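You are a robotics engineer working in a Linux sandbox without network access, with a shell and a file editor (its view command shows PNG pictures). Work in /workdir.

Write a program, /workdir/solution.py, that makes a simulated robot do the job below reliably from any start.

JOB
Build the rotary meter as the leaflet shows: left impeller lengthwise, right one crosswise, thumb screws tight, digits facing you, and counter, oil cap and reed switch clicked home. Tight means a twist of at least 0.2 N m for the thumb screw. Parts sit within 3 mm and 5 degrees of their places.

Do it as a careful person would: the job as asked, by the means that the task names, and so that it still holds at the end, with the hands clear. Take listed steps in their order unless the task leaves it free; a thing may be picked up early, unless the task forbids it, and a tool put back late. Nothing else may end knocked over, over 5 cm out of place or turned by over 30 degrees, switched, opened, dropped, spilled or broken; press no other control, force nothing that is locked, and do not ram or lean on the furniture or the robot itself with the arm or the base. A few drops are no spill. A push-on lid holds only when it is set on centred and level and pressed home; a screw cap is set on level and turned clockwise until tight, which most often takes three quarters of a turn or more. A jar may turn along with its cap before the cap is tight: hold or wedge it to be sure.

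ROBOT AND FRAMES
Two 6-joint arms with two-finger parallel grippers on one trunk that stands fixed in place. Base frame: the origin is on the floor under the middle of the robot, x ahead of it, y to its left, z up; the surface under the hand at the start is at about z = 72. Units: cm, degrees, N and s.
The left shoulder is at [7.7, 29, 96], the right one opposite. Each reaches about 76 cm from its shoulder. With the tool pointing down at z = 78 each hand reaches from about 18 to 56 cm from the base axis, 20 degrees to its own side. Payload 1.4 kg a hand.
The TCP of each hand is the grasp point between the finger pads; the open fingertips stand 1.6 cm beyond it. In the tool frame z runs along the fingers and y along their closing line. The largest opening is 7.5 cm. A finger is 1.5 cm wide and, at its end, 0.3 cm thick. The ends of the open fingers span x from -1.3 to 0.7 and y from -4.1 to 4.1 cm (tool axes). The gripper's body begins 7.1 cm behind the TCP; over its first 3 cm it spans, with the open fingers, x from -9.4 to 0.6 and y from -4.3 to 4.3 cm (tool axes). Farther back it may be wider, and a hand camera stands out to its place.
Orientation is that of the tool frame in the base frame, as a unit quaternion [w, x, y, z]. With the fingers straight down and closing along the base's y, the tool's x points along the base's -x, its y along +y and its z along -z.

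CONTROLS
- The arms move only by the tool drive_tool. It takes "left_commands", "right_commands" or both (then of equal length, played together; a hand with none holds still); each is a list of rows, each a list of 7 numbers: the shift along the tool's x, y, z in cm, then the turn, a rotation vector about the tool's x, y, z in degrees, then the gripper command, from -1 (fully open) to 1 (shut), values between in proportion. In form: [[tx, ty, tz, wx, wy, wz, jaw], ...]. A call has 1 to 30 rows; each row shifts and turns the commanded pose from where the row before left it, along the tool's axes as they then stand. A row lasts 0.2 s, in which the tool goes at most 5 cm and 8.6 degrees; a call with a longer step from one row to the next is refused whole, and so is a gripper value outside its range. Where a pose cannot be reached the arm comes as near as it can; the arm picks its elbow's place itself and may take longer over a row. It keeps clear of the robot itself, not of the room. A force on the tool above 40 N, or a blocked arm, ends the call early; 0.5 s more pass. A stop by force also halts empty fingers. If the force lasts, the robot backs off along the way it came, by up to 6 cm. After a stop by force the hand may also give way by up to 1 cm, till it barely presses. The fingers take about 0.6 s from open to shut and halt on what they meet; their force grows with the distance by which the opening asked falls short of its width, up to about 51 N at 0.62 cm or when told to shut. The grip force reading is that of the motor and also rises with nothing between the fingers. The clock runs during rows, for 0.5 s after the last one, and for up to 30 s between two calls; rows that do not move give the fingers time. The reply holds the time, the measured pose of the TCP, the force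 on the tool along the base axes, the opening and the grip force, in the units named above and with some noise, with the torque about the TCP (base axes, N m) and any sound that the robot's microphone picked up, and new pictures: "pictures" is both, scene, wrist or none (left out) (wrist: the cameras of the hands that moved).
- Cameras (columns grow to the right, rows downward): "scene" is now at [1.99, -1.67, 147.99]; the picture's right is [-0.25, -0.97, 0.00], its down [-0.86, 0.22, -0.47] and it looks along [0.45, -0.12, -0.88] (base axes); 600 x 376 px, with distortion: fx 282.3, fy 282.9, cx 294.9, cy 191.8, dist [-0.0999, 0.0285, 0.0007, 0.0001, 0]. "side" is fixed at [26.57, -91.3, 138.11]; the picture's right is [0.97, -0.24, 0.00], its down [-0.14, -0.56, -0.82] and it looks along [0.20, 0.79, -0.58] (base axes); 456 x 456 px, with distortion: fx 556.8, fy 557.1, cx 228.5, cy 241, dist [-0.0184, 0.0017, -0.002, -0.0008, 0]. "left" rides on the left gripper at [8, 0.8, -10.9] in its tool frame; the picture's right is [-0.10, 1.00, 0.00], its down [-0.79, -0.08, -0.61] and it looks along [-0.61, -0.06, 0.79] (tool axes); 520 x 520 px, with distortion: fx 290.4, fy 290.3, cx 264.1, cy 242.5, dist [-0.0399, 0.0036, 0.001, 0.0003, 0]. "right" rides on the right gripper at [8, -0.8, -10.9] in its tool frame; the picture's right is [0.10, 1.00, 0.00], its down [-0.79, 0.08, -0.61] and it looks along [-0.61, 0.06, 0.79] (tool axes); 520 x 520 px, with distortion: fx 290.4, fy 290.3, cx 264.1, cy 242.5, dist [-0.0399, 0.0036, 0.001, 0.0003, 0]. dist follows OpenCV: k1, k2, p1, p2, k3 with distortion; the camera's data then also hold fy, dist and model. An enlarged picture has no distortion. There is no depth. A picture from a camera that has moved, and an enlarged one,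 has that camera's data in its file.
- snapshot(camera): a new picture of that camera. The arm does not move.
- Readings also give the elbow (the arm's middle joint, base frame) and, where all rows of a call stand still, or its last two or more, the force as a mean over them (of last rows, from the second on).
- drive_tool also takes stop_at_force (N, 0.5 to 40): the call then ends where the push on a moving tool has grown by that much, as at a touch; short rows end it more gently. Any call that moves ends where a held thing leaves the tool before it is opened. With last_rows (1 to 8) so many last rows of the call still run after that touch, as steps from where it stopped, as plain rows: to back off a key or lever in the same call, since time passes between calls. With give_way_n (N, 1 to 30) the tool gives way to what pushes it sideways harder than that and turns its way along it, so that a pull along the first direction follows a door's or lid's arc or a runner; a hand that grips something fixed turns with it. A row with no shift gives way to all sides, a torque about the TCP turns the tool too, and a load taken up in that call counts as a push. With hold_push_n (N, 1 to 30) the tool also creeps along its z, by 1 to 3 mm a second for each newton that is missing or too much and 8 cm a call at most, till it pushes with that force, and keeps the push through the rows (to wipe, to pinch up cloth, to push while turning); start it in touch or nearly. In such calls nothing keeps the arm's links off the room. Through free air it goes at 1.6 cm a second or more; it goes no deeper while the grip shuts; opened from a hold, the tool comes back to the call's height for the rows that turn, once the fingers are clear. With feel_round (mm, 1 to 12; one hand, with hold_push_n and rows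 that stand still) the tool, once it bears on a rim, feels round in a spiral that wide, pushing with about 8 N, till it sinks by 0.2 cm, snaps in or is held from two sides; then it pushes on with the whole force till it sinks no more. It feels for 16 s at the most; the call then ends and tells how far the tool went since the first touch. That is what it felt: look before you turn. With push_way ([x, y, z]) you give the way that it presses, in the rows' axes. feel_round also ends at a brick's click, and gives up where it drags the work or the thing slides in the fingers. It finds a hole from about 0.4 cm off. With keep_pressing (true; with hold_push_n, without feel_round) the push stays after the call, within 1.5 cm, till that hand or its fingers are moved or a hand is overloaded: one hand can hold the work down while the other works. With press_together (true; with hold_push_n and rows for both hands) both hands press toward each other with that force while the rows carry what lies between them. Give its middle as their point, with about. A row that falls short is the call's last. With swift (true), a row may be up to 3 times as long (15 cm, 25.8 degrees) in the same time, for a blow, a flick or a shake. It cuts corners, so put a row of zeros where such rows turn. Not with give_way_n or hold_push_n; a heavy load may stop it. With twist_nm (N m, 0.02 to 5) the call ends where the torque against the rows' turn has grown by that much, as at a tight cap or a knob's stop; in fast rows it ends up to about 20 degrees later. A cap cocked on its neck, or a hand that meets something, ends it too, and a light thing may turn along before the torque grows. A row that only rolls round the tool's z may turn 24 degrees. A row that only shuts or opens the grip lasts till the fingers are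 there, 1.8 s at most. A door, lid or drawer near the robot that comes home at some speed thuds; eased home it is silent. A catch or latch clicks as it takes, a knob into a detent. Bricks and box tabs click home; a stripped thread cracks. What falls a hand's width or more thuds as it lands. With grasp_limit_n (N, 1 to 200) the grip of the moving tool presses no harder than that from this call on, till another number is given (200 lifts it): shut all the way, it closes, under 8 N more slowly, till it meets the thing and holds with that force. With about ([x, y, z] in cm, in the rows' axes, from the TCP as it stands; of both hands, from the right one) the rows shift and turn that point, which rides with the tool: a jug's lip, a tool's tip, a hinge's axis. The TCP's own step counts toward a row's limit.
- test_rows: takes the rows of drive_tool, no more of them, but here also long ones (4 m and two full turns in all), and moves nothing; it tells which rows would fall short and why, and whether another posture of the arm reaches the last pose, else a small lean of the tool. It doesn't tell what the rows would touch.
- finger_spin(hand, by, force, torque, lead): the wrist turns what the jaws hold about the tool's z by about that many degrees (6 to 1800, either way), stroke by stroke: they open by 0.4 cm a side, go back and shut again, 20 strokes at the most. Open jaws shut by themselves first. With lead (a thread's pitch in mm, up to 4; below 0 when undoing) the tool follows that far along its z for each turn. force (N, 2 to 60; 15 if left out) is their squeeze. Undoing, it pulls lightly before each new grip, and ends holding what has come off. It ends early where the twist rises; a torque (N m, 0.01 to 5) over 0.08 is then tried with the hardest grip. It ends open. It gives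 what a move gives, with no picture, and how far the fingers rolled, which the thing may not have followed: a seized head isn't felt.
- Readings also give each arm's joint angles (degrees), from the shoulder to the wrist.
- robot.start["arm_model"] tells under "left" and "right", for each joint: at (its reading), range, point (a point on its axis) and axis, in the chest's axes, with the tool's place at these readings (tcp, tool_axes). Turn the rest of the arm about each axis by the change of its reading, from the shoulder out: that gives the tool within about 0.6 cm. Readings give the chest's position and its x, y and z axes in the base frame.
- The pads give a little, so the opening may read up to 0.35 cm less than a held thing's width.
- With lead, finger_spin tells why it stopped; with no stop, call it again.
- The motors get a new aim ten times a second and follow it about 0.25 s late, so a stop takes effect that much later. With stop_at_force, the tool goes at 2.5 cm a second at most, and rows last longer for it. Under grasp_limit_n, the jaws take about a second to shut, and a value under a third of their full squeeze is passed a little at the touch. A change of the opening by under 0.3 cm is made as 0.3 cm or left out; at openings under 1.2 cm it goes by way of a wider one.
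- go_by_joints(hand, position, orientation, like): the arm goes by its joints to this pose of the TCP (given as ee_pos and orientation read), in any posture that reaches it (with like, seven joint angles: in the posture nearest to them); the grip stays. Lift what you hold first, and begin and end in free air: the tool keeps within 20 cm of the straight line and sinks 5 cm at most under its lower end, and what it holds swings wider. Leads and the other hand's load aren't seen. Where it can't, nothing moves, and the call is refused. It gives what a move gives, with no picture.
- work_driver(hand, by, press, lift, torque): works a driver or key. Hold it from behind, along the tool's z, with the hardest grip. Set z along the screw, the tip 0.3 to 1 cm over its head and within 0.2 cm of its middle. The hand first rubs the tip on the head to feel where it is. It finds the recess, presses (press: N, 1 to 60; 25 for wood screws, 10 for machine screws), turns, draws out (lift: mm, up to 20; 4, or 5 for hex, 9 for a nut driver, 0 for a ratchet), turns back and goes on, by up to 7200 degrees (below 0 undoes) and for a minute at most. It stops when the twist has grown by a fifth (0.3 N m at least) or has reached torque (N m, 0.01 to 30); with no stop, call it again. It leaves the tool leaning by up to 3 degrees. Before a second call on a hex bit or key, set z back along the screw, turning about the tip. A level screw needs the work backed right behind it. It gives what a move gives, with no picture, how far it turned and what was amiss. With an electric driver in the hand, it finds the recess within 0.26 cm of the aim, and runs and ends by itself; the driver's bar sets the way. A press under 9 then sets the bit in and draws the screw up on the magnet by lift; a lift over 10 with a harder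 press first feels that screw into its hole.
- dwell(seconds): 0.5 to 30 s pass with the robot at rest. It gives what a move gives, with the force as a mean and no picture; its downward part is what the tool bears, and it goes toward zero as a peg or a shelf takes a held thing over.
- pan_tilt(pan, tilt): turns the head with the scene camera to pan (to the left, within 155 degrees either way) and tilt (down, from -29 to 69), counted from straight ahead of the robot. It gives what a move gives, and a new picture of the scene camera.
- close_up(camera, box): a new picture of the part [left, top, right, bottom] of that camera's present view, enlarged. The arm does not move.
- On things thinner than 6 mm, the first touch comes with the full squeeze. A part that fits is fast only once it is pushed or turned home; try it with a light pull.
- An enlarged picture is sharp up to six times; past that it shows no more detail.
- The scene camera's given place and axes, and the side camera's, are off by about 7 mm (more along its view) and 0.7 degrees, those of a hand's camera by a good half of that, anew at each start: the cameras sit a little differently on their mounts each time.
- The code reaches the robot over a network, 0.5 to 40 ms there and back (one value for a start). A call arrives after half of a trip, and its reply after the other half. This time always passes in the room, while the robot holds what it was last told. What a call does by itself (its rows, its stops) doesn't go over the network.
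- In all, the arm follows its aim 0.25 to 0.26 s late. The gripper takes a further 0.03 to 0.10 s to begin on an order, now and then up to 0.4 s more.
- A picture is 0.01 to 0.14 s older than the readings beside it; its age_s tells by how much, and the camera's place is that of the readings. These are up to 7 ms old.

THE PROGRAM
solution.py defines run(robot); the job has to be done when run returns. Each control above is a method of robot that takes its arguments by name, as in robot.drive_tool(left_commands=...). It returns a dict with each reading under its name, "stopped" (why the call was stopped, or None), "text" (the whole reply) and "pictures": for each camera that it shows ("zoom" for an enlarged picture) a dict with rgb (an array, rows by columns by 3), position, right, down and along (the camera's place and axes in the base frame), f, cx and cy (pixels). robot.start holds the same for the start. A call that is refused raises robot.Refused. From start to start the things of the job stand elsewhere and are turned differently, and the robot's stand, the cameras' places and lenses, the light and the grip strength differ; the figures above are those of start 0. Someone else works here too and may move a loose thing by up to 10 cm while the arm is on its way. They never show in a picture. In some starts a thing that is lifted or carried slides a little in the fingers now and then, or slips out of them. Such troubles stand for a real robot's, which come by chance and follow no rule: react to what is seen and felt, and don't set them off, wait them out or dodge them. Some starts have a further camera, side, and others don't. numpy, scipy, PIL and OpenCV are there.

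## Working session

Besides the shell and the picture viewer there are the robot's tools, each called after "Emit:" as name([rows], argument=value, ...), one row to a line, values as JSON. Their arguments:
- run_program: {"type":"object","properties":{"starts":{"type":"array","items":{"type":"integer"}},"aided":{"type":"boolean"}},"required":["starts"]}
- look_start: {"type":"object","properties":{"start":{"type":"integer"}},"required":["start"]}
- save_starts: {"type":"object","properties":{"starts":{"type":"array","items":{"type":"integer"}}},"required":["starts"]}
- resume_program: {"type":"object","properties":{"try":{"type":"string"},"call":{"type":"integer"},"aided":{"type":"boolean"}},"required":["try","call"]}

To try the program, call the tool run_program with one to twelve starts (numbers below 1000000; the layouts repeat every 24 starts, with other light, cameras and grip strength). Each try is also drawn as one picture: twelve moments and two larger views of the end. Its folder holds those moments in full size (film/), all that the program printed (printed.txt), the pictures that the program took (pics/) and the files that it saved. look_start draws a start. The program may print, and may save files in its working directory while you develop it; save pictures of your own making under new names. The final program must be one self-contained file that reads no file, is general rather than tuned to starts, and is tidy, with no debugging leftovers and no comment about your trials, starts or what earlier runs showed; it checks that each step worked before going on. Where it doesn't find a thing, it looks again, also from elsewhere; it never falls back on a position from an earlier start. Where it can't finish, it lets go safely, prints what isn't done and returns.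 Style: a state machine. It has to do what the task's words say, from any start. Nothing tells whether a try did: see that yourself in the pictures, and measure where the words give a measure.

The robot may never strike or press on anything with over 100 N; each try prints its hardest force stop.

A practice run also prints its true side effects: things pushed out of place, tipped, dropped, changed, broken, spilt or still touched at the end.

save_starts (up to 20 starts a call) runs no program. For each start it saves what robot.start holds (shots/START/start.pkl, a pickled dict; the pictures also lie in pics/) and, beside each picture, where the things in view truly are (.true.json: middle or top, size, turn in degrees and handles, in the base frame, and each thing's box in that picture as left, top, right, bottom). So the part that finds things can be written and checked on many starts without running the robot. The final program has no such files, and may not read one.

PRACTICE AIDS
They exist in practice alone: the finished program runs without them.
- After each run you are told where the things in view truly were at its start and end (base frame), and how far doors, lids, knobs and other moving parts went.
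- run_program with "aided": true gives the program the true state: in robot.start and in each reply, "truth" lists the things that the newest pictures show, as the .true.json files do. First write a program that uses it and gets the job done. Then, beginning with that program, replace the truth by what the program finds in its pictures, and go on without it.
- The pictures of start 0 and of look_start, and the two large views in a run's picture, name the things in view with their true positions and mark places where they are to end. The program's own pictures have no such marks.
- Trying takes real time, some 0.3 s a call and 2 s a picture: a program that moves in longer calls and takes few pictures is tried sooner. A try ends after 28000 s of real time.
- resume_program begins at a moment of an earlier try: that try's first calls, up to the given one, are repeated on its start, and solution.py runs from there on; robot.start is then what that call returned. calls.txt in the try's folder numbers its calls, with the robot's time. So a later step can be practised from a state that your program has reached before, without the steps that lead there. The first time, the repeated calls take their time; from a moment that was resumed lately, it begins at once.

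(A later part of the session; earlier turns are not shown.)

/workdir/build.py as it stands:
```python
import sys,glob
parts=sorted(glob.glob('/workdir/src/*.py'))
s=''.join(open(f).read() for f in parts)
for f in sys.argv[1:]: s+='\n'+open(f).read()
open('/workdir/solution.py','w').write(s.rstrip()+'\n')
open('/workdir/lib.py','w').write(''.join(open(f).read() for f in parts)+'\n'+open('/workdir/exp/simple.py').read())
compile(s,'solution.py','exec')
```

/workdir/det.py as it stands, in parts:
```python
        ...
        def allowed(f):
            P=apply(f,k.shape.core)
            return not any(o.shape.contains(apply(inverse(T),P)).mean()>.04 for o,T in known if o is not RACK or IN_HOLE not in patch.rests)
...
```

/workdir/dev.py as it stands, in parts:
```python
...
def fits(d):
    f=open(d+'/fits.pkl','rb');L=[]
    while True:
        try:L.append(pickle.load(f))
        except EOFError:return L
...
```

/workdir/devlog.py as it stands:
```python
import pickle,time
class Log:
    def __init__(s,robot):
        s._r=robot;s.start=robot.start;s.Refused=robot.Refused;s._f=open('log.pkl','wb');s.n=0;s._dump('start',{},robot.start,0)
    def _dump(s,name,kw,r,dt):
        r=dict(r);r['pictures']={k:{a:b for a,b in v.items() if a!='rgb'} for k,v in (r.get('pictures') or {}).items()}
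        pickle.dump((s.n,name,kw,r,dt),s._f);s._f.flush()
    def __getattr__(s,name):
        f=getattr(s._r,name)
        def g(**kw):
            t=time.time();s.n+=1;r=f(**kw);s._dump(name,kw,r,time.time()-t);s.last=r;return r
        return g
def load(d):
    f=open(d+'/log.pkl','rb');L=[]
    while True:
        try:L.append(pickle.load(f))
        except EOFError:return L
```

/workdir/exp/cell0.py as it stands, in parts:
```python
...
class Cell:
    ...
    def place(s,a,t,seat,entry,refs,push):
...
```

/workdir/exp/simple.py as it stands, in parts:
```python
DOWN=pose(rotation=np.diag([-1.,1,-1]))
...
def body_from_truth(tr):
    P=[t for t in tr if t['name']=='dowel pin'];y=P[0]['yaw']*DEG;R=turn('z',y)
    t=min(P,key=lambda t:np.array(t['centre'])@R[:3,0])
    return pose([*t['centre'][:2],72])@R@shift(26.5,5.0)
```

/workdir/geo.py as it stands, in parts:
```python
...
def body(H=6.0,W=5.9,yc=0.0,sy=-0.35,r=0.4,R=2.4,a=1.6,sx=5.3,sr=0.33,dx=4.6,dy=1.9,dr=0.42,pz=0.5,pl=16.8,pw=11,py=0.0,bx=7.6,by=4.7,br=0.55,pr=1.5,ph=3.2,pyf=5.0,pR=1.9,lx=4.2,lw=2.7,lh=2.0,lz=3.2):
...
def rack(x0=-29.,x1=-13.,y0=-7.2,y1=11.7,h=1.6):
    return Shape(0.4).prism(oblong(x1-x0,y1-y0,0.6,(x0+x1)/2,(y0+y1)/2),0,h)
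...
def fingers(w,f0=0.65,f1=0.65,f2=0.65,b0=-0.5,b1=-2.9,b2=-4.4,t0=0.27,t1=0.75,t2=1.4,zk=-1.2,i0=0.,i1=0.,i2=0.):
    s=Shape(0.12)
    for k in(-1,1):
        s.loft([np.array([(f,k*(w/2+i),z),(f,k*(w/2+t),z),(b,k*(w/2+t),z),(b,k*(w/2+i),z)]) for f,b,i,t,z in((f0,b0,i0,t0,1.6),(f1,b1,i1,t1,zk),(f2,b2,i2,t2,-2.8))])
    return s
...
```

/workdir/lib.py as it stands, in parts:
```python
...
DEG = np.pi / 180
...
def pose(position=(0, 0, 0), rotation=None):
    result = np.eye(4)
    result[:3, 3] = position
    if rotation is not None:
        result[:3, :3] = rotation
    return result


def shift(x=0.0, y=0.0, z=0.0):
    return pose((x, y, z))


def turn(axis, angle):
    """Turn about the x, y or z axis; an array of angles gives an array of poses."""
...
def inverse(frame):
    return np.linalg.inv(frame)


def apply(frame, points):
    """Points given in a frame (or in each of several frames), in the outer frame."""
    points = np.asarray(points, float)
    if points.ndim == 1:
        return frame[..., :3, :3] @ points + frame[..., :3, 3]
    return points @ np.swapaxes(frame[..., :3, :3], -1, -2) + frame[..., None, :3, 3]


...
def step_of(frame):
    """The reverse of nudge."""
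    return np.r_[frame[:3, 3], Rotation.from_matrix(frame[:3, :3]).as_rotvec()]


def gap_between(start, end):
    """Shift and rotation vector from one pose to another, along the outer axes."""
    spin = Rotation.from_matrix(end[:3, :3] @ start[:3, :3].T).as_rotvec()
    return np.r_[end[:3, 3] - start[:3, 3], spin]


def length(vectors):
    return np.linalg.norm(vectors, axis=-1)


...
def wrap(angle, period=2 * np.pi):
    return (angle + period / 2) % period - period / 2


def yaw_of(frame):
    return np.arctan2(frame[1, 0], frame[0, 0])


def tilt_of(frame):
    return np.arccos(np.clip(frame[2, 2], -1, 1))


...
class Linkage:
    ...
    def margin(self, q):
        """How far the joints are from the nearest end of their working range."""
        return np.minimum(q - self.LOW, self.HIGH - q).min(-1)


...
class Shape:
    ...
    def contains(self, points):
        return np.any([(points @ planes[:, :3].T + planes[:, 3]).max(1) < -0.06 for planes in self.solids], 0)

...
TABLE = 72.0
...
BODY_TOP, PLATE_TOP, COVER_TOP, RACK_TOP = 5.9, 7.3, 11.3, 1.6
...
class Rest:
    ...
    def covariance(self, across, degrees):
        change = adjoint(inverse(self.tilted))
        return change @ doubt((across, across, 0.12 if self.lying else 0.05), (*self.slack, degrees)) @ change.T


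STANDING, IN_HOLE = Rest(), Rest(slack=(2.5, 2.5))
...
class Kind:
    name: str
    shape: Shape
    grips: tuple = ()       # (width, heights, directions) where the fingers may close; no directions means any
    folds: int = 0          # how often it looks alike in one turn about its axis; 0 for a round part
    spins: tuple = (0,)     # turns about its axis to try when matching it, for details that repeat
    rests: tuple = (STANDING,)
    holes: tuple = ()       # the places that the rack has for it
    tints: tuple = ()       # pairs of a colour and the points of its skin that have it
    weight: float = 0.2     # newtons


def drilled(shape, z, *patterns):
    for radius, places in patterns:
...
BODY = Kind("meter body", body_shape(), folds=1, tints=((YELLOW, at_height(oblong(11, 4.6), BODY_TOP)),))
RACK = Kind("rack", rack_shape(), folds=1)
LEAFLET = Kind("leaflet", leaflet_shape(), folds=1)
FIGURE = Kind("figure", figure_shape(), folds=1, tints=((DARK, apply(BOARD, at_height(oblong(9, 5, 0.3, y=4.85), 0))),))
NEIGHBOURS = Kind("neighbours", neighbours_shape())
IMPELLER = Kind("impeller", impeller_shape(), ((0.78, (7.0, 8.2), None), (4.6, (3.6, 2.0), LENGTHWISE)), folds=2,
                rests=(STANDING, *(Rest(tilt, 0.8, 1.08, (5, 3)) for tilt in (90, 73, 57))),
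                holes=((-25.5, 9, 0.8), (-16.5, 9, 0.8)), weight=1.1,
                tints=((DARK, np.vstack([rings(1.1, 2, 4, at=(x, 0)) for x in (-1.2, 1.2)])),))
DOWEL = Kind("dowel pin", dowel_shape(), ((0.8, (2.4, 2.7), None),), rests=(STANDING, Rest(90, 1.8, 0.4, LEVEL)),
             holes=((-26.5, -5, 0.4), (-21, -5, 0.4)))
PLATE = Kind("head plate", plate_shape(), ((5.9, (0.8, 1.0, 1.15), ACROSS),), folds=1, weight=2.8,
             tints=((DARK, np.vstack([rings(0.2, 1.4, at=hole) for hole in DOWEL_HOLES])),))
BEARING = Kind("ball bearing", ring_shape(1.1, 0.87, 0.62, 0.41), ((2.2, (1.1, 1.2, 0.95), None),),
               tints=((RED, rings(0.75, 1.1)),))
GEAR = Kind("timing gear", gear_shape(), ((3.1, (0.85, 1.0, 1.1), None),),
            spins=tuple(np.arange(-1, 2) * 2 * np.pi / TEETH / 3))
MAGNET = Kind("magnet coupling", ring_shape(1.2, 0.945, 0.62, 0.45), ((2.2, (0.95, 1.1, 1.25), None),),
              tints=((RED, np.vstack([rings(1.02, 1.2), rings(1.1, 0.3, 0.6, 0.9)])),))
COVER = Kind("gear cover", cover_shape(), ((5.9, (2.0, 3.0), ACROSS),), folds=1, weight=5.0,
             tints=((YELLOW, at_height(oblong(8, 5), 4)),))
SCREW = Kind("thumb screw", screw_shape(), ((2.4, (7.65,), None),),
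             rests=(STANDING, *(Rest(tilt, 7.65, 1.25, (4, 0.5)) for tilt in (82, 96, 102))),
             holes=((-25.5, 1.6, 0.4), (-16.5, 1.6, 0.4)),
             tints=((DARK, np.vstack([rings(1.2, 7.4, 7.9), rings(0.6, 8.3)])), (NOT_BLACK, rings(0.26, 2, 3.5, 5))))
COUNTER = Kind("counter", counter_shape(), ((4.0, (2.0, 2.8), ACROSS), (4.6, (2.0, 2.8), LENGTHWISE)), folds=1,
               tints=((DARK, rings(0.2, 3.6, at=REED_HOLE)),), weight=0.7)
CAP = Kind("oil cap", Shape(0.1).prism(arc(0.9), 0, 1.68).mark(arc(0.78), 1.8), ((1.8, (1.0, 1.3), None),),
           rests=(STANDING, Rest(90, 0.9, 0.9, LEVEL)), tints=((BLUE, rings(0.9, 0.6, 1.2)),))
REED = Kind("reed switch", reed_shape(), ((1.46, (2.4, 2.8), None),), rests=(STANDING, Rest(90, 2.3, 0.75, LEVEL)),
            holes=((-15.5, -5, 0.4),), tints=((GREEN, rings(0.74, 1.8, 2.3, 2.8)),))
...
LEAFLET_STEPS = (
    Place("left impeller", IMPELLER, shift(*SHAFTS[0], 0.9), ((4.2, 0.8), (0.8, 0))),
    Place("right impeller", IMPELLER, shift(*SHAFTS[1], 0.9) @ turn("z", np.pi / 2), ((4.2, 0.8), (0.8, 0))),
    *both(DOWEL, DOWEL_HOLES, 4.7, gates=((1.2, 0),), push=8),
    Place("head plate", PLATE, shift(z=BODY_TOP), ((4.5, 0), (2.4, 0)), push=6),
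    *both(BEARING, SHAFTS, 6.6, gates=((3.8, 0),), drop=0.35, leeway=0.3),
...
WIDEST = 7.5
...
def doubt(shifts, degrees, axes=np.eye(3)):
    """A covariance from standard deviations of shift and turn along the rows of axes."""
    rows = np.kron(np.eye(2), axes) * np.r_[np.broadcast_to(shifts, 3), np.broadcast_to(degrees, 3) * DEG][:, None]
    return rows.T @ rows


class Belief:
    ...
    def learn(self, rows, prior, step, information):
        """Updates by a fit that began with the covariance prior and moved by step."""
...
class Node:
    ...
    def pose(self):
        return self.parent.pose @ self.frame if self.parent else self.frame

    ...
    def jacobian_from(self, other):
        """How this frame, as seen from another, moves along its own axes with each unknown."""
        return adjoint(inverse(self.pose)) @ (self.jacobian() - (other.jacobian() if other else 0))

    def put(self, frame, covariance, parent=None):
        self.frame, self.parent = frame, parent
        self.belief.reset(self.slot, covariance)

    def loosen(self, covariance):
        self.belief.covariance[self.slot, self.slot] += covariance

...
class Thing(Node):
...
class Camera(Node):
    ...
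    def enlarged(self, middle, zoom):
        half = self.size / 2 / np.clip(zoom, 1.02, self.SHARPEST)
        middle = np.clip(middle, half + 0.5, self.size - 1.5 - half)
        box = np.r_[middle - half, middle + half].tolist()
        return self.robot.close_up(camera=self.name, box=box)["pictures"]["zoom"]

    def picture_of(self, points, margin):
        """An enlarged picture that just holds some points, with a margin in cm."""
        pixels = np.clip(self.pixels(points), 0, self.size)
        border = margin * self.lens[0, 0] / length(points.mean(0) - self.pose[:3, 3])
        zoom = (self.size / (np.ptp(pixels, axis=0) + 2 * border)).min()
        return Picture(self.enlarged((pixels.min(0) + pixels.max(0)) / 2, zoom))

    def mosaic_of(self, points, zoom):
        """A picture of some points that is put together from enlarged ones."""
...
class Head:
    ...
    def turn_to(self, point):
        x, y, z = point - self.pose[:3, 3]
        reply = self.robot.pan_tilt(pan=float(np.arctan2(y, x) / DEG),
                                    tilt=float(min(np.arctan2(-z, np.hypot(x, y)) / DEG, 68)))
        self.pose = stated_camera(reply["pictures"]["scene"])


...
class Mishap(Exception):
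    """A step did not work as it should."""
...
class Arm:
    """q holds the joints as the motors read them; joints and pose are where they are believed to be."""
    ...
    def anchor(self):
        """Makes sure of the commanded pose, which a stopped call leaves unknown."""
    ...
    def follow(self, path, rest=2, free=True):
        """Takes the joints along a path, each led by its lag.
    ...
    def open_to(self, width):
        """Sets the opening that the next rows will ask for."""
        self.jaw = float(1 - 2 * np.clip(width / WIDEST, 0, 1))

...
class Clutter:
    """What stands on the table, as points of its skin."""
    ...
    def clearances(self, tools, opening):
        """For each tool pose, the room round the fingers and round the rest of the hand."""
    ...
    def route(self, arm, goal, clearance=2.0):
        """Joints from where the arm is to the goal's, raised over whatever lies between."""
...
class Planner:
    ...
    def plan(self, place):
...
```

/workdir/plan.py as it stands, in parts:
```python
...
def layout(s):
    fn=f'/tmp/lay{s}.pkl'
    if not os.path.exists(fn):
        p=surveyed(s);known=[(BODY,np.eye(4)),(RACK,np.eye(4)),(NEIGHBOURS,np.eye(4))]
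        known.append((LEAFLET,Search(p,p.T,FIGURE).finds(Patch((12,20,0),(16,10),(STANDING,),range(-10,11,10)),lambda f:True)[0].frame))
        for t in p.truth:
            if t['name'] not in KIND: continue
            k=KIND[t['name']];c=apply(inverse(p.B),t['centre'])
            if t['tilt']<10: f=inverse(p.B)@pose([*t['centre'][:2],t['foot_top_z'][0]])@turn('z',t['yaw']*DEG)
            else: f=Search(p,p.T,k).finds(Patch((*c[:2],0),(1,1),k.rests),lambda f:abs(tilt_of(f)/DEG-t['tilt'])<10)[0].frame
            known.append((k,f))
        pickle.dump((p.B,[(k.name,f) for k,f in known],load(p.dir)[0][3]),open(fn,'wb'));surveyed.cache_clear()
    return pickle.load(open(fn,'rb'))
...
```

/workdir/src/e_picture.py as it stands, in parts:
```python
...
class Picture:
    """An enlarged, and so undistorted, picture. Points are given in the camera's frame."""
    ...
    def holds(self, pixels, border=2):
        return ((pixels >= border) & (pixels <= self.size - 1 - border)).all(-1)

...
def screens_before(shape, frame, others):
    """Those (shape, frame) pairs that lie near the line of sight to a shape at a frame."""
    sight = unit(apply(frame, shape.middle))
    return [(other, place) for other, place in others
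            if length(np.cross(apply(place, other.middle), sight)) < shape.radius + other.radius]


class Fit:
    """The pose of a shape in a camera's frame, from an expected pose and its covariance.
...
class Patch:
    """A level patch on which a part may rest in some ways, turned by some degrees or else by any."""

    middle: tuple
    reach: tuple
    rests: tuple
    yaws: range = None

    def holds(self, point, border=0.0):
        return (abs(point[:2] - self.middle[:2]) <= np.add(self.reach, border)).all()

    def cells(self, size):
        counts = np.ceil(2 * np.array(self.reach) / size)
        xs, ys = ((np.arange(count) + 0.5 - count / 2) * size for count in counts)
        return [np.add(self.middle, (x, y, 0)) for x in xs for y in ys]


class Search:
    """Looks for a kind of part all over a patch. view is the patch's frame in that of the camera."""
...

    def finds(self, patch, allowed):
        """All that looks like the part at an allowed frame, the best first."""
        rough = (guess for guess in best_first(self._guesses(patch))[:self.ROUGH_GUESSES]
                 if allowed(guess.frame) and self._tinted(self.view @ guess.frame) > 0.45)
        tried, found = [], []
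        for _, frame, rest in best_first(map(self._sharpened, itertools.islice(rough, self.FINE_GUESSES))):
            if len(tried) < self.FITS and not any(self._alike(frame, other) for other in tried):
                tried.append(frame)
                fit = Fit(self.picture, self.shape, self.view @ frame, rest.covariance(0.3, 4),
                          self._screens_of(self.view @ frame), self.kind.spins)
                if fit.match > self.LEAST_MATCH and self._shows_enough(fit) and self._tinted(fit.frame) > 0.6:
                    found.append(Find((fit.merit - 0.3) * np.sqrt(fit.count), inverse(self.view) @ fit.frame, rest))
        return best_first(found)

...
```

```bash
cd /workdir && cat > src/i_scene.py <<'E'
# ---------------------------------------------------------------------------
# The scene: finding things, keeping track of them, and moving among them
# ---------------------------------------------------------------------------

BENCH = Patch((-1, 2, 0), (38, 25))
LARGEST_FIRST = (COVER, PLATE, COUNTER, IMPELLER, GEAR, BEARING, MAGNET, CAP, REED, SCREW, DOWEL)


class Scene:
    """Everything on the table is kept in the frame of the meter's body."""

    LEAST_MATCH, MOST_SURPRISE, SURE_SCORE = 0.4, 7.0, 4.0

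    def __init__(self, robot):
        self.belief = Belief()
        self.arms = [Arm(robot, side, self.belief) for side in ("left", "right")]
        self.head = Head(robot, self.belief)
        self.meter, self.rack, self.neighbours, self.leaflet = (
            Thing(self.belief, kind) for kind in (BODY, RACK, NEIGHBOURS, LEAFLET))
        self.parts = [Thing(self.belief, place.kind) for place in LEAFLET_STEPS]
        self.calibrated = []
        self.mistaken = []      # kinds and frames that a closer look did not bear out

    def things(self, *left_out):
        every = (self.meter, self.rack, self.neighbours, self.leaflet, *self.parts)
        return [thing for thing in every if thing.found and thing not in left_out]

    def missing(self, kind):
        return [part for part in self.parts if part.kind is kind and not part.found]

    def landmarks(self):
        """The two uppermost large pieces of the meter."""
        return [self.meter, *(part for part in self.parts if part.built and part.kind.folds == 1)][-2:]

    def clutter(self, *left_out):
        things = self.things(*left_out, *(arm.held for arm in self.arms))
        return Clutter(np.vstack([apply(thing.pose, thing.shape.skin) for thing in things]))

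    # Looking at what is known

    def _screens(self, camera, *left_out):
        view = inverse(camera.pose)
        return [(thing.shape, view @ thing.pose) for thing in self.things() + [arm.fingers for arm in self.arms]
                if thing not in left_out]

    def _fit(self, camera, picture, thing, prior):
        expected = inverse(camera.pose) @ thing.pose
        screens = screens_before(thing.shape, expected, self._screens(camera, thing))
        return Fit(picture, thing.shape, expected, prior, screens, thing.kind.spins)

    def match(self, camera, picture, thing, slack=None):
        """Learns from how a thing shows in a picture; slack is by how much it may have moved unnoticed."""
        rows = thing.jacobian_from(camera)
        sight = thing.shape.middle - apply(inverse(thing.pose), camera.pose[:3, 3])
        prior = rows @ self.belief.covariance @ rows.T + doubt(0.012, 0.15)
        prior[:3, :3] += np.outer(sight, sight) * (0.003 + 0.01 / thing.shape.radius) ** 2
        fit = self._fit(camera, picture, thing, prior)
        if slack is not None:
            wide = self._fit(camera, picture, thing, prior + slack)
            if wide.match > self.LEAST_MATCH and wide.merit > fit.merit + 0.06:
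                thing.loosen(slack)
                fit, prior = wide, prior + slack
        if fit.match < self.LEAST_MATCH or fit.surprise > self.MOST_SURPRISE:
            return False
        self.belief.learn(rows, prior, step_of(inverse(fit.expected) @ fit.frame), fit.information)
        return True

    def look_at(self, arm, thing, margin=0.6, slack=None):
        return self.match(arm.camera, arm.camera.picture_of(thing.corners, margin), thing, slack)

    def look_at_meter(self, camera, margin=0.6):
        """Tells whether the meter shows where it should."""
        landmarks = self.landmarks()
        picture = camera.picture_of(np.vstack([thing.corners for thing in landmarks]), margin)
        return any([self.match(camera, picture, thing) for thing in landmarks])

    # Finding what is not

    def find_meter(self):
        camera = self.head.camera
        picture = Picture(camera.enlarged(camera.size / 2, 1.8))
        table = Patch((48, 0, TABLE), (28, 60), yaws=range(-170, 0, 10))
        for find in Search(picture, inverse(camera.pose), BODY).finds(table)[:3]:
            self.meter.put(find.frame, doubt((1, 1, 0.1), (0.05, 0.05, 2)))
            self.head.turn_to(self.meter.middle)
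            if self.look_at_meter(camera, 3):
                for fixture in (self.rack, self.neighbours):
                    fixture.put(np.eye(4), doubt(0.1, 0.1), self.meter)
                self.meter.found = self.rack.found = self.neighbours.found = True
                break
        return self.meter.found

    def survey(self):
        """Looks for all loose things anew, with the head's camera."""
        for arm in self.arms:
            self.park(arm)
        for part in self.parts:
            part.found = part.built
        camera = self.head.camera
        picture = camera.mosaic_of(apply(self.meter.pose, BENCH.corners), 5)
        self.match(camera, picture, self.meter)
        behind = Patch((12, 20, 0), (18, 12), yaws=range(-20, 21, 10))
        for find in Search(picture, inverse(camera.pose) @ self.meter.pose, FIGURE).finds(behind)[:1]:
            self.leaflet.put(find.frame, doubt(0.3, 1), self.meter)
            self.leaflet.found = True
        self._search(camera, picture, LARGEST_FIRST, BENCH)

    def search_by_hand(self, kind, spot, arms):
        """Looks for a kind of part round a spot, with the camera of the first arm that gets there."""
        patch = Patch((*spot[:2], 0), (13, 13))
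        for arm in arms:
            self.get_ready(arm)
            arm.open_to(WIDEST)
            if self._face(arm, apply(self.meter.pose, patch.middle)):
                picture = arm.camera.mosaic_of(apply(self.meter.pose, patch.corners), 1.85)
                for thing in self.landmarks():
                    self.match(arm.camera, picture, thing)
                self._search(arm.camera, picture, [kind], patch)
                return

    def _search(self, camera, picture, kinds, area):
        """Takes the sure finds at once, and the weaker ones where nothing else has claimed the room."""
        view = inverse(camera.pose) @ self.meter.pose
        top = max(part.frame[2, 3] + part.shape.solids_top for part in self.landmarks()[1:] or [None] if part) \
            if False else BODY_TOP
        weaker = []
        for kind in kinds:
            patches = [Patch(hole, (0.7, 0.7), (IN_HOLE,)) for hole in kind.holes]
            patches += [Patch(level.middle, level.reach, kind.rests) for level in (area, *self._ledges())]
            for patch in patches:
                if self.missing(kind) and area.holds(np.array(patch.middle), max(patch.reach)):
                    search = Search(picture, view, kind, self._screens(camera))
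                    for find in search.finds(patch, functools.partial(self._has_room, kind)):
                        if find.score > self.SURE_SCORE or find.rest is IN_HOLE:
                            self._take_in(kind, find)
                        else:
                            weaker.append((kind, find))
        for kind, find in sorted(weaker, key=lambda pair: -pair[1].score):
            self._take_in(kind, find)

    def _ledges(self):
        """The top of the rack, and that of the meter as far as it is built."""
        top = {BODY: BODY_TOP, PLATE: PLATE_TOP}.get(self.landmarks()[-1].kind, COVER_TOP)
        return Patch((*RACK.shape.middle[:2], RACK_TOP), (8, 9.5)), Patch((0, 0, top), (6.5, 3))

    def _has_room(self, kind, find):
        middle = apply(find.frame, kind.shape.middle)
        if any(kind is other and length(apply(frame, kind.shape.middle) - middle) < 0.7 and find.score < self.SURE_SCORE
               for other, frame in self.mistaken):
            return False
        core = apply(self.meter.pose @ find.frame, kind.shape.core)
        return not any(thing.shape.contains(apply(inverse(thing.pose), core)).mean() > 0.04
                       for thing in self.things(self.rack if find.rest is IN_HOLE else None)
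                       if length(thing.middle - core.mean(0)) < thing.shape.radius + 2 * kind.shape.radius)

    def _take_in(self, kind, find):
        for part in self.missing(kind)[:1]:
            if self._has_room(kind, find):
                part.put(find.frame, find.rest.covariance(0.4, 4), self.meter)
                part.found = True

    # Moving among them

    def travel(self, arm, joints, **options):
        arm.follow(self.clutter().route(arm, joints), **options)

    def park(self, arm):
        if abs(arm.joints - arm.parking).max() > 8 * DEG:
            self.travel(arm, arm.parking, rest=0)

    def get_ready(self, arm):
        """Gets the other arm out of the way. The first time, learns how this one differs from its readings."""
        for other in self.arms:
            if other is not arm:
                self.park(other)
        if arm not in self.calibrated:
            arm.open_to(4)
            views = (self._face(arm, self.meter.middle, yaw * DEG) and self._calibrate(arm) for yaw in (-40, 40, 0, 20))
            if len(list(itertools.islice(filter(None, views), 2))) < 2:
                raise Mishap(f"the {arm.side} hand's camera does not see the meter")
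            self.calibrated.append(arm)

    def _calibrate(self, arm):
        tips = apply(arm.pose, arm.fingers.shape.edges[:, 0])
        self.match(arm.camera, arm.camera.picture_of(tips, 0.5), arm.fingers)
        return self.look_at_meter(arm.camera, 3)

    def _face(self, arm, target, yaw=0.0):
        """Brings a hand to where its camera sees a point past the fingertips, if it can."""
        away = target - arm.linkage.base
        facing = pose(target) @ turn("z", np.arctan2(away[1], away[0]))
        tools = np.array([facing @ turn("y", -pitch * DEG) @ turn("z", yaw) @ DOWN @ shift(z=-distance)
                          for distance in (15, 19, 24, 30) for pitch in range(15, 50, 5)])
        joints = arm.linkage.joints(tools)
        good = (arm.linkage.margin(joints) > 5 * DEG) & (np.minimum(*self.clutter().clearances(tools, WIDEST)) > 5)
        if good.any():
            self.travel(arm, joints[good][0])
        return good.any()


E
python3 - <<'E'
p='/workdir/src/i_scene.py';s=open(p).read()
a=s.index("        top = max(part.frame");b=s.index("        weaker = []")
s=s[:a]+s[b:]
s=s.replace("return Clutter(np.vstack([apply(thing.pose, thing.shape.skin) for thing in things]))","return Clutter(np.vstack([np.zeros((0, 3))] + [apply(thing.pose, thing.shape.skin) for thing in things]))")
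open(p,'w').write(s)
p='/workdir/src/e_picture.py';s=open(p).read()
s=s.replace('''    rests: tuple
    yaws: range = None
''','''    rests: tuple = (STANDING,)
    yaws: range = None

    @property
    def corners(self):
        return self.middle + np.array(list(itertools.product((-1, 0, 1), (-1, 0, 1), (0, 1)))) * (*self.reach, 5)
''')
s=s.replace("def finds(self, patch, allowed):","def finds(self, patch, allowed=bool):").replace("at an allowed frame, the best first","and is allowed, the best first").replace("if allowed(guess.frame)","if allowed(guess)")
open(p,'w').write(s)
p='/workdir/plan.py';s=open(p).read().replace(",lambda f:True","").replace("tilt_of(f)/DEG-t","tilt_of(f.frame)/DEG-t");open(p,'w').write(s)
E
cat > exp/hooks.py <<'E'
import pickle,time,traceback
OUT=open('out.txt','w',buffering=1);FITS=open('fits.pkl','wb')
np.set_printoptions(precision=2,suppress=True,linewidth=220)
class G_: robot=None;scene=None;B=None;truth={}
def say(*a): print(re.sub(' +',' ',' '.join(map(str,a))).replace('[ ','['),file=OUT)
U_=np.array([1,1,1,DEG,DEG,DEG])
def wrapm(cls,name):
    def deco(f):
        old=getattr(cls,name);setattr(cls,name,lambda self,*a,**k:f(old,self,*a,**k))
    return deco
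@wrapm(Scene,'__init__')
def _(old,s,robot): G_.scene=s;old(s,robot)
@wrapm(Scene,'_fit')
def _(old,s,cam,pic,t,prior):
    f=old(s,cam,pic,t,prior);G_.fits.append(f);return f
@wrapm(Scene,'match')
def _(old,s,cam,pic,t,slack=None):
    G_.fits=[];P=t.pose;C=cam.pose;view=inverse(C)
    scr=[(o.kind.name,view@o.pose,o.parent.width if o.kind.name=='fingers' else 0) for o in s.things(t,s.leaflet,s.neighbours)+[a.fingers for a in s.arms if a.fingers is not t] if length(o.middle-t.middle)<20]
    ok=old(s,cam,pic,t,slack);F=G_.fits;f=F[-1] if F[-1].match>s.LEAST_MATCH and F[-1].merit>F[0].merit+.06 else F[0]
    say('\t#%d %s %s m%.2f n%d s%.1f'%(G_.robot.n,cam.name[0],t.kind.name.split()[-1],f.match,f.count,f.surprise),gap_between(P,C@f.frame)/U_,'WIDE(%.2f)'%F[0].match if f is not F[0] else '','' if ok else 'REJ')
    pickle.dump(dict(n=G_.robot.n,cam=cam.name,name=t.kind.name,exp=f.expected,frame=f.frame,prior=np.linalg.inv(f.stiffness),match=f.match,scr=scr,w=t.parent.width if isinstance(t.parent,Arm) else None),FITS);FITS.flush()
    return ok
def truth_of(t):
    s=G_.scene;c=[x for x in G_.robot.last.get('truth',[]) if x['name']==t.kind.name]
    mine=apply(inverse(s.meter.pose),t.middle)
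    if not c or G_.B is None: return 'belief %s'%mine
    x=min(c,key=lambda x:length(apply(inverse(G_.B),x['centre'])-mine))
    return 'TRUE %s foot %.1f yaw %d tilt %d belief %s yaw %.0f tilt %.0f'%(apply(inverse(G_.B),x['centre']).round(1),x['foot_top_z'][0]-72,wrap(x['yaw']-yaw_of(G_.B)/DEG,360),x['tilt'],mine,yaw_of(inverse(s.meter.pose)@t.pose)/DEG,tilt_of(t.pose)/DEG)
@wrapm(Scene,'_take_in')
def _(old,s,kind,find):
    m=s.missing(kind);old(s,kind,find)
    if m and m[0].found: say('FOUND',kind.name,'%.1f'%find.score,truth_of(m[0]))
@wrapm(Scene,'survey')
def _(old,s):
    old(s);say('MISSING',[p.kind.name for p in s.parts if not p.found],'leaflet',s.leaflet.found)
    pickle.dump((s.meter.pose,[(t.kind.name,inverse(s.meter.pose)@t.pose) for t in s.things()]),open('lay%d.pkl'%G_.robot.n,'wb'))
def begin(robot):
    G_.robot=robot=Log(robot);robot.last=robot.start
    try: G_.B=body_from_truth(robot.start['truth'])
    except Exception: pass
    return robot
E
cat > exp/e8.py <<'E'
def run(robot):
    robot=begin(robot);s=Scene(robot)
    for a in s.arms: s.park(a);a.anchor()
    say(s.find_meter(),gap_between(s.meter.pose,G_.B)/U_);s.survey()
    for a in s.arms: s.get_ready(a);say(a.offsets/DEG)
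    for k in LARGEST_FIRST:
        if s.missing(k): s.search_by_hand(k,(0,9),s.arms[::-1])
E
python3 build.py devlog.py exp/simple.py exp/hooks.py exp/e8.py
```

```text
(no output)
```

Emit:
run_program(starts=[12], aided=true)

```text
start 12: the program ran to its end; ended at 65 s after 30 calls; force stops 0; side effects: none; picture: runs/015_start12/film.png
truly, at the start (base frame, cm): impeller middle [51.6, 33.9, 75.0], turned -174.0 degrees; dowel pin middle [41.5, 26.0, 74.2], turned -90.0 degrees; ball bearing middle [31.9, 11.1, 72.6], turned -71.0 degrees; timing gear middle [33.4, 23.8, 72.7], turned 55.0 degrees; impeller middle [56.7, 1.4, 76.7], turned 62.0 degrees; dowel pin middle [41.5, 20.5, 74.2], turned -90.0 degrees; ball bearing middle [33.6, -2.0, 72.6], turned -154.0 degrees; timing gear middle [55.2, -10.8, 72.7], turned 111.0 degrees; head plate middle [54.3, -26.5, 72.7], turned -102.0 degrees; magnet coupling middle [38.6, -10.7, 72.6], turned 20.0 degrees; gear cover middle [43.8, -28.5, 74.4], turned 73.0 degrees; thumb screw middle [46.9, 29.1, 73.8], turned 166.0 degrees; thumb screw middle [43.2, 10.7, 72.8], turned 96.0 degrees; oil cap middle [28.3, -1.6, 72.9], turned 147.0 degrees; counter middle [31.4, -17.1, 73.8], turned -83.0 degrees; reed switch middle [37.0, 2.5, 74.0], turned 39.0 degrees
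truly, at the end (base frame, cm): impeller middle [51.6, 33.9, 75.0], turned -174.0 degrees; dowel pin middle [41.5, 26.0, 74.2], turned -90.0 degrees; ball bearing middle [31.9, 11.1, 72.6], turned -71.0 degrees; timing gear middle [33.4, 23.8, 72.7], turned 55.0 degrees; impeller middle [56.7, 1.4, 76.7], turned 62.0 degrees; dowel pin middle [41.5, 20.5, 74.2], turned -90.0 degrees; ball bearing middle [33.6, -2.0, 72.6], turned -154.0 degrees; timing gear middle [55.2, -10.8, 72.7], turned 111.0 degrees; head plate middle [54.3, -26.5, 72.7], turned -102.0 degrees; magnet coupling middle [38.6, -10.7, 72.6], turned 20.0 degrees; gear cover middle [43.8, -28.5, 74.4], turned 73.0 degrees; thumb screw middle [46.9, 29.1, 73.8], turned 166.0 degrees; thumb screw middle [43.2, 10.7, 72.8], turned 96.0 degrees; oil cap middle [28.3, -1.6, 72.9], turned 147.0 degrees; counter middle [31.4, -17.1, 73.8], turned -83.0 degrees; reed switch middle [37.0, 2.5, 74.0], turned 39.0 degrees
```

```bash
cd /workdir; cat runs/015_start12/out.txt | cut -c1-140; cat runs/015_start12/calls.txt | awk '{printf "%s %s %s; ",$1,$2,$4}'
```

```text
	#7 s body m0.88 n757 s1.7 [0.01 0.03 -0.08 -0.77 -0. -0.51] 
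True [0.88 -1.11 -0.01 -0.69 -0.18 -0.3 ]
	#16 s body m0.88 n756 s1.3 [0.07 0.02 -0.1 -0.13 0.01 -0.03] 
FOUND gear cover 11.2 TRUE [28. -2.7 2.4] foot 0.0 yaw 163 tilt 0 belief [27.99 -2.63 2.33] yaw 163 tilt 1
FOUND head plate 8.6 TRUE [26. 7.8 0.7] foot 0.0 yaw -12 tilt 0 belief [25.85 7.78 0.7 ] yaw -12 tilt 0
FOUND counter 10.7 TRUE [16.6 -15.1 1.8] foot 0.0 yaw 7 tilt 0 belief [16.53 -15.09 1.79] yaw 8 tilt 1
FOUND impeller 9.6 TRUE [-1.9 10.2 4.7] foot 0.0 yaw 152 tilt 0 belief [-1.91 10.17 4.65] yaw 151 tilt 1
FOUND impeller 7.6 TRUE [-34.4 5.1 3. ] foot -0.5 yaw -84 tilt 58 belief [-34.33 4.97 3.03] yaw -84 tilt 58
FOUND timing gear 7.7 TRUE [-24.3 -13.1 0.7] foot 0.0 yaw 145 tilt 0 belief [-24.29 -13.04 0.7 ] yaw 0 tilt 1
FOUND timing gear 6.8 TRUE [10.3 8.7 0.7] foot 0.0 yaw -159 tilt 0 belief [10.22 8.7 0.69] yaw 0 tilt 1
FOUND ball bearing 9.8 TRUE [-11.6 -14.6 0.6] foot 0.0 yaw 19 tilt 0 belief [-11.58 -14.59 0.56] yaw -0 tilt 1
FOUND ball bearing 9.4 TRUE [1.5 -12.9 0.6] foot 0.0 yaw -64 tilt 0 belief [1.51 -12.88 0.55] yaw -0 tilt 1
FOUND magnet coupling 5.4 TRUE [10.2 -7.9 0.6] foot 0.0 yaw 110 tilt 0 belief [10.15 -7.84 0.6 ] yaw -1 tilt 1
FOUND oil cap 6.2 TRUE [1.1 -18.2 0.9] foot 0.0 yaw -123 tilt 0 belief [1.05 -18.19 0.85] yaw -1 tilt 1
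FOUND reed switch 5.9 TRUE [-3. -9.5 2. ] foot 0.0 yaw 129 tilt 0 belief [-3.06 -9.51 1.95] yaw -0 tilt 1
FOUND thumb screw 6.6 TRUE [-29.6 0.4 1.8] foot -0.1 yaw -104 tilt 99 belief [-29.58 0.24 1.93] yaw -105 tilt 99
FOUND thumb screw 5.3 TRUE [-11.2 -3.3 0.8] foot -1.1 yaw -174 tilt 83 belief [-11.3 -3.41 0.82] yaw -177 tilt 83
FOUND dowel pin 4.5 TRUE [-26.5 -5. 2.2] foot 0.4 yaw 0 tilt 0 belief [-26.48 -4.95 2.2 ] yaw 0 tilt 1
FOUND dowel pin 4.4 TRUE [-21. -5. 2.2] foot 0.4 yaw 0 tilt 0 belief [-20.95 -4.98 2.2 ] yaw -0 tilt 1
MISSING [] leaflet True
	#19 l fingers m0.81 n224 s1.4 [0.14 0.2 -0.32 0.03 -0.31 -0.13] 
	#20 l body m0.71 n693 s1.8 [0.77 -1.38 0.08 -1.88 0.46 0.06] 
	#22 l fingers m0.79 n224 s1.2 [0.01 -0.01 -0.03 -0.07 0.01 -0.1 ] 
	#23 l body m0.73 n704 s2.7 [-0.26 -0.37 -0.09 -0.27 0.35 -0.41] 
[-0.3 -0.34 0.61 0.68 1.86 0.3 ]
	#26 r fingers m0.83 n224 s1.2 [0.05 0.27 0.01 -0.24 -0.07 -0.18] 
	#27 r body m0.84 n705 s2.9 [1.23 -0.62 0.33 -1.32 -2.82 -2.64] 
	#29 r fingers m0.82 n224 s0.7 [0. 0.01 -0.02 -0.06 -0.06 -0.06] 
	#30 r body m0.79 n764 s1.2 [0.01 0.03 0.01 -0.1 -0.33 -0.06] 
[-0.81 0.56 -0.26 1.45 3.35 -2.18]
1 3.6 drive_tool; 2 4.3 go_by_joints; 3 7.7 drive_tool; 4 8.4 go_by_joints; 5 8.4 close_up; 6 12.1 pan_tilt; 7 12.2 close_up; 8 12.2 close_up; 9 12.3 close_up; 10 12.3 close_up; 11 12.3 close_up; 12 12.4 close_up; 13 12.4 close_up; 14 12.4 close_up; 15 12.5 close_up; 16 12.5 close_up; 17 43.8 drive_tool; 18 44.8 drive_tool; 19 44.8 close_up; 20 44.9 close_up; 21 48.9 drive_tool; 22 49.0 close_up; 23 49.0 close_up; 24 54.5 drive_tool; 25 60.4 drive_tool; 26 60.5 close_up; 27 60.5 close_up; 28 64.5 drive_tool; 29 64.5 close_up; 30 64.6 close_up; 
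```

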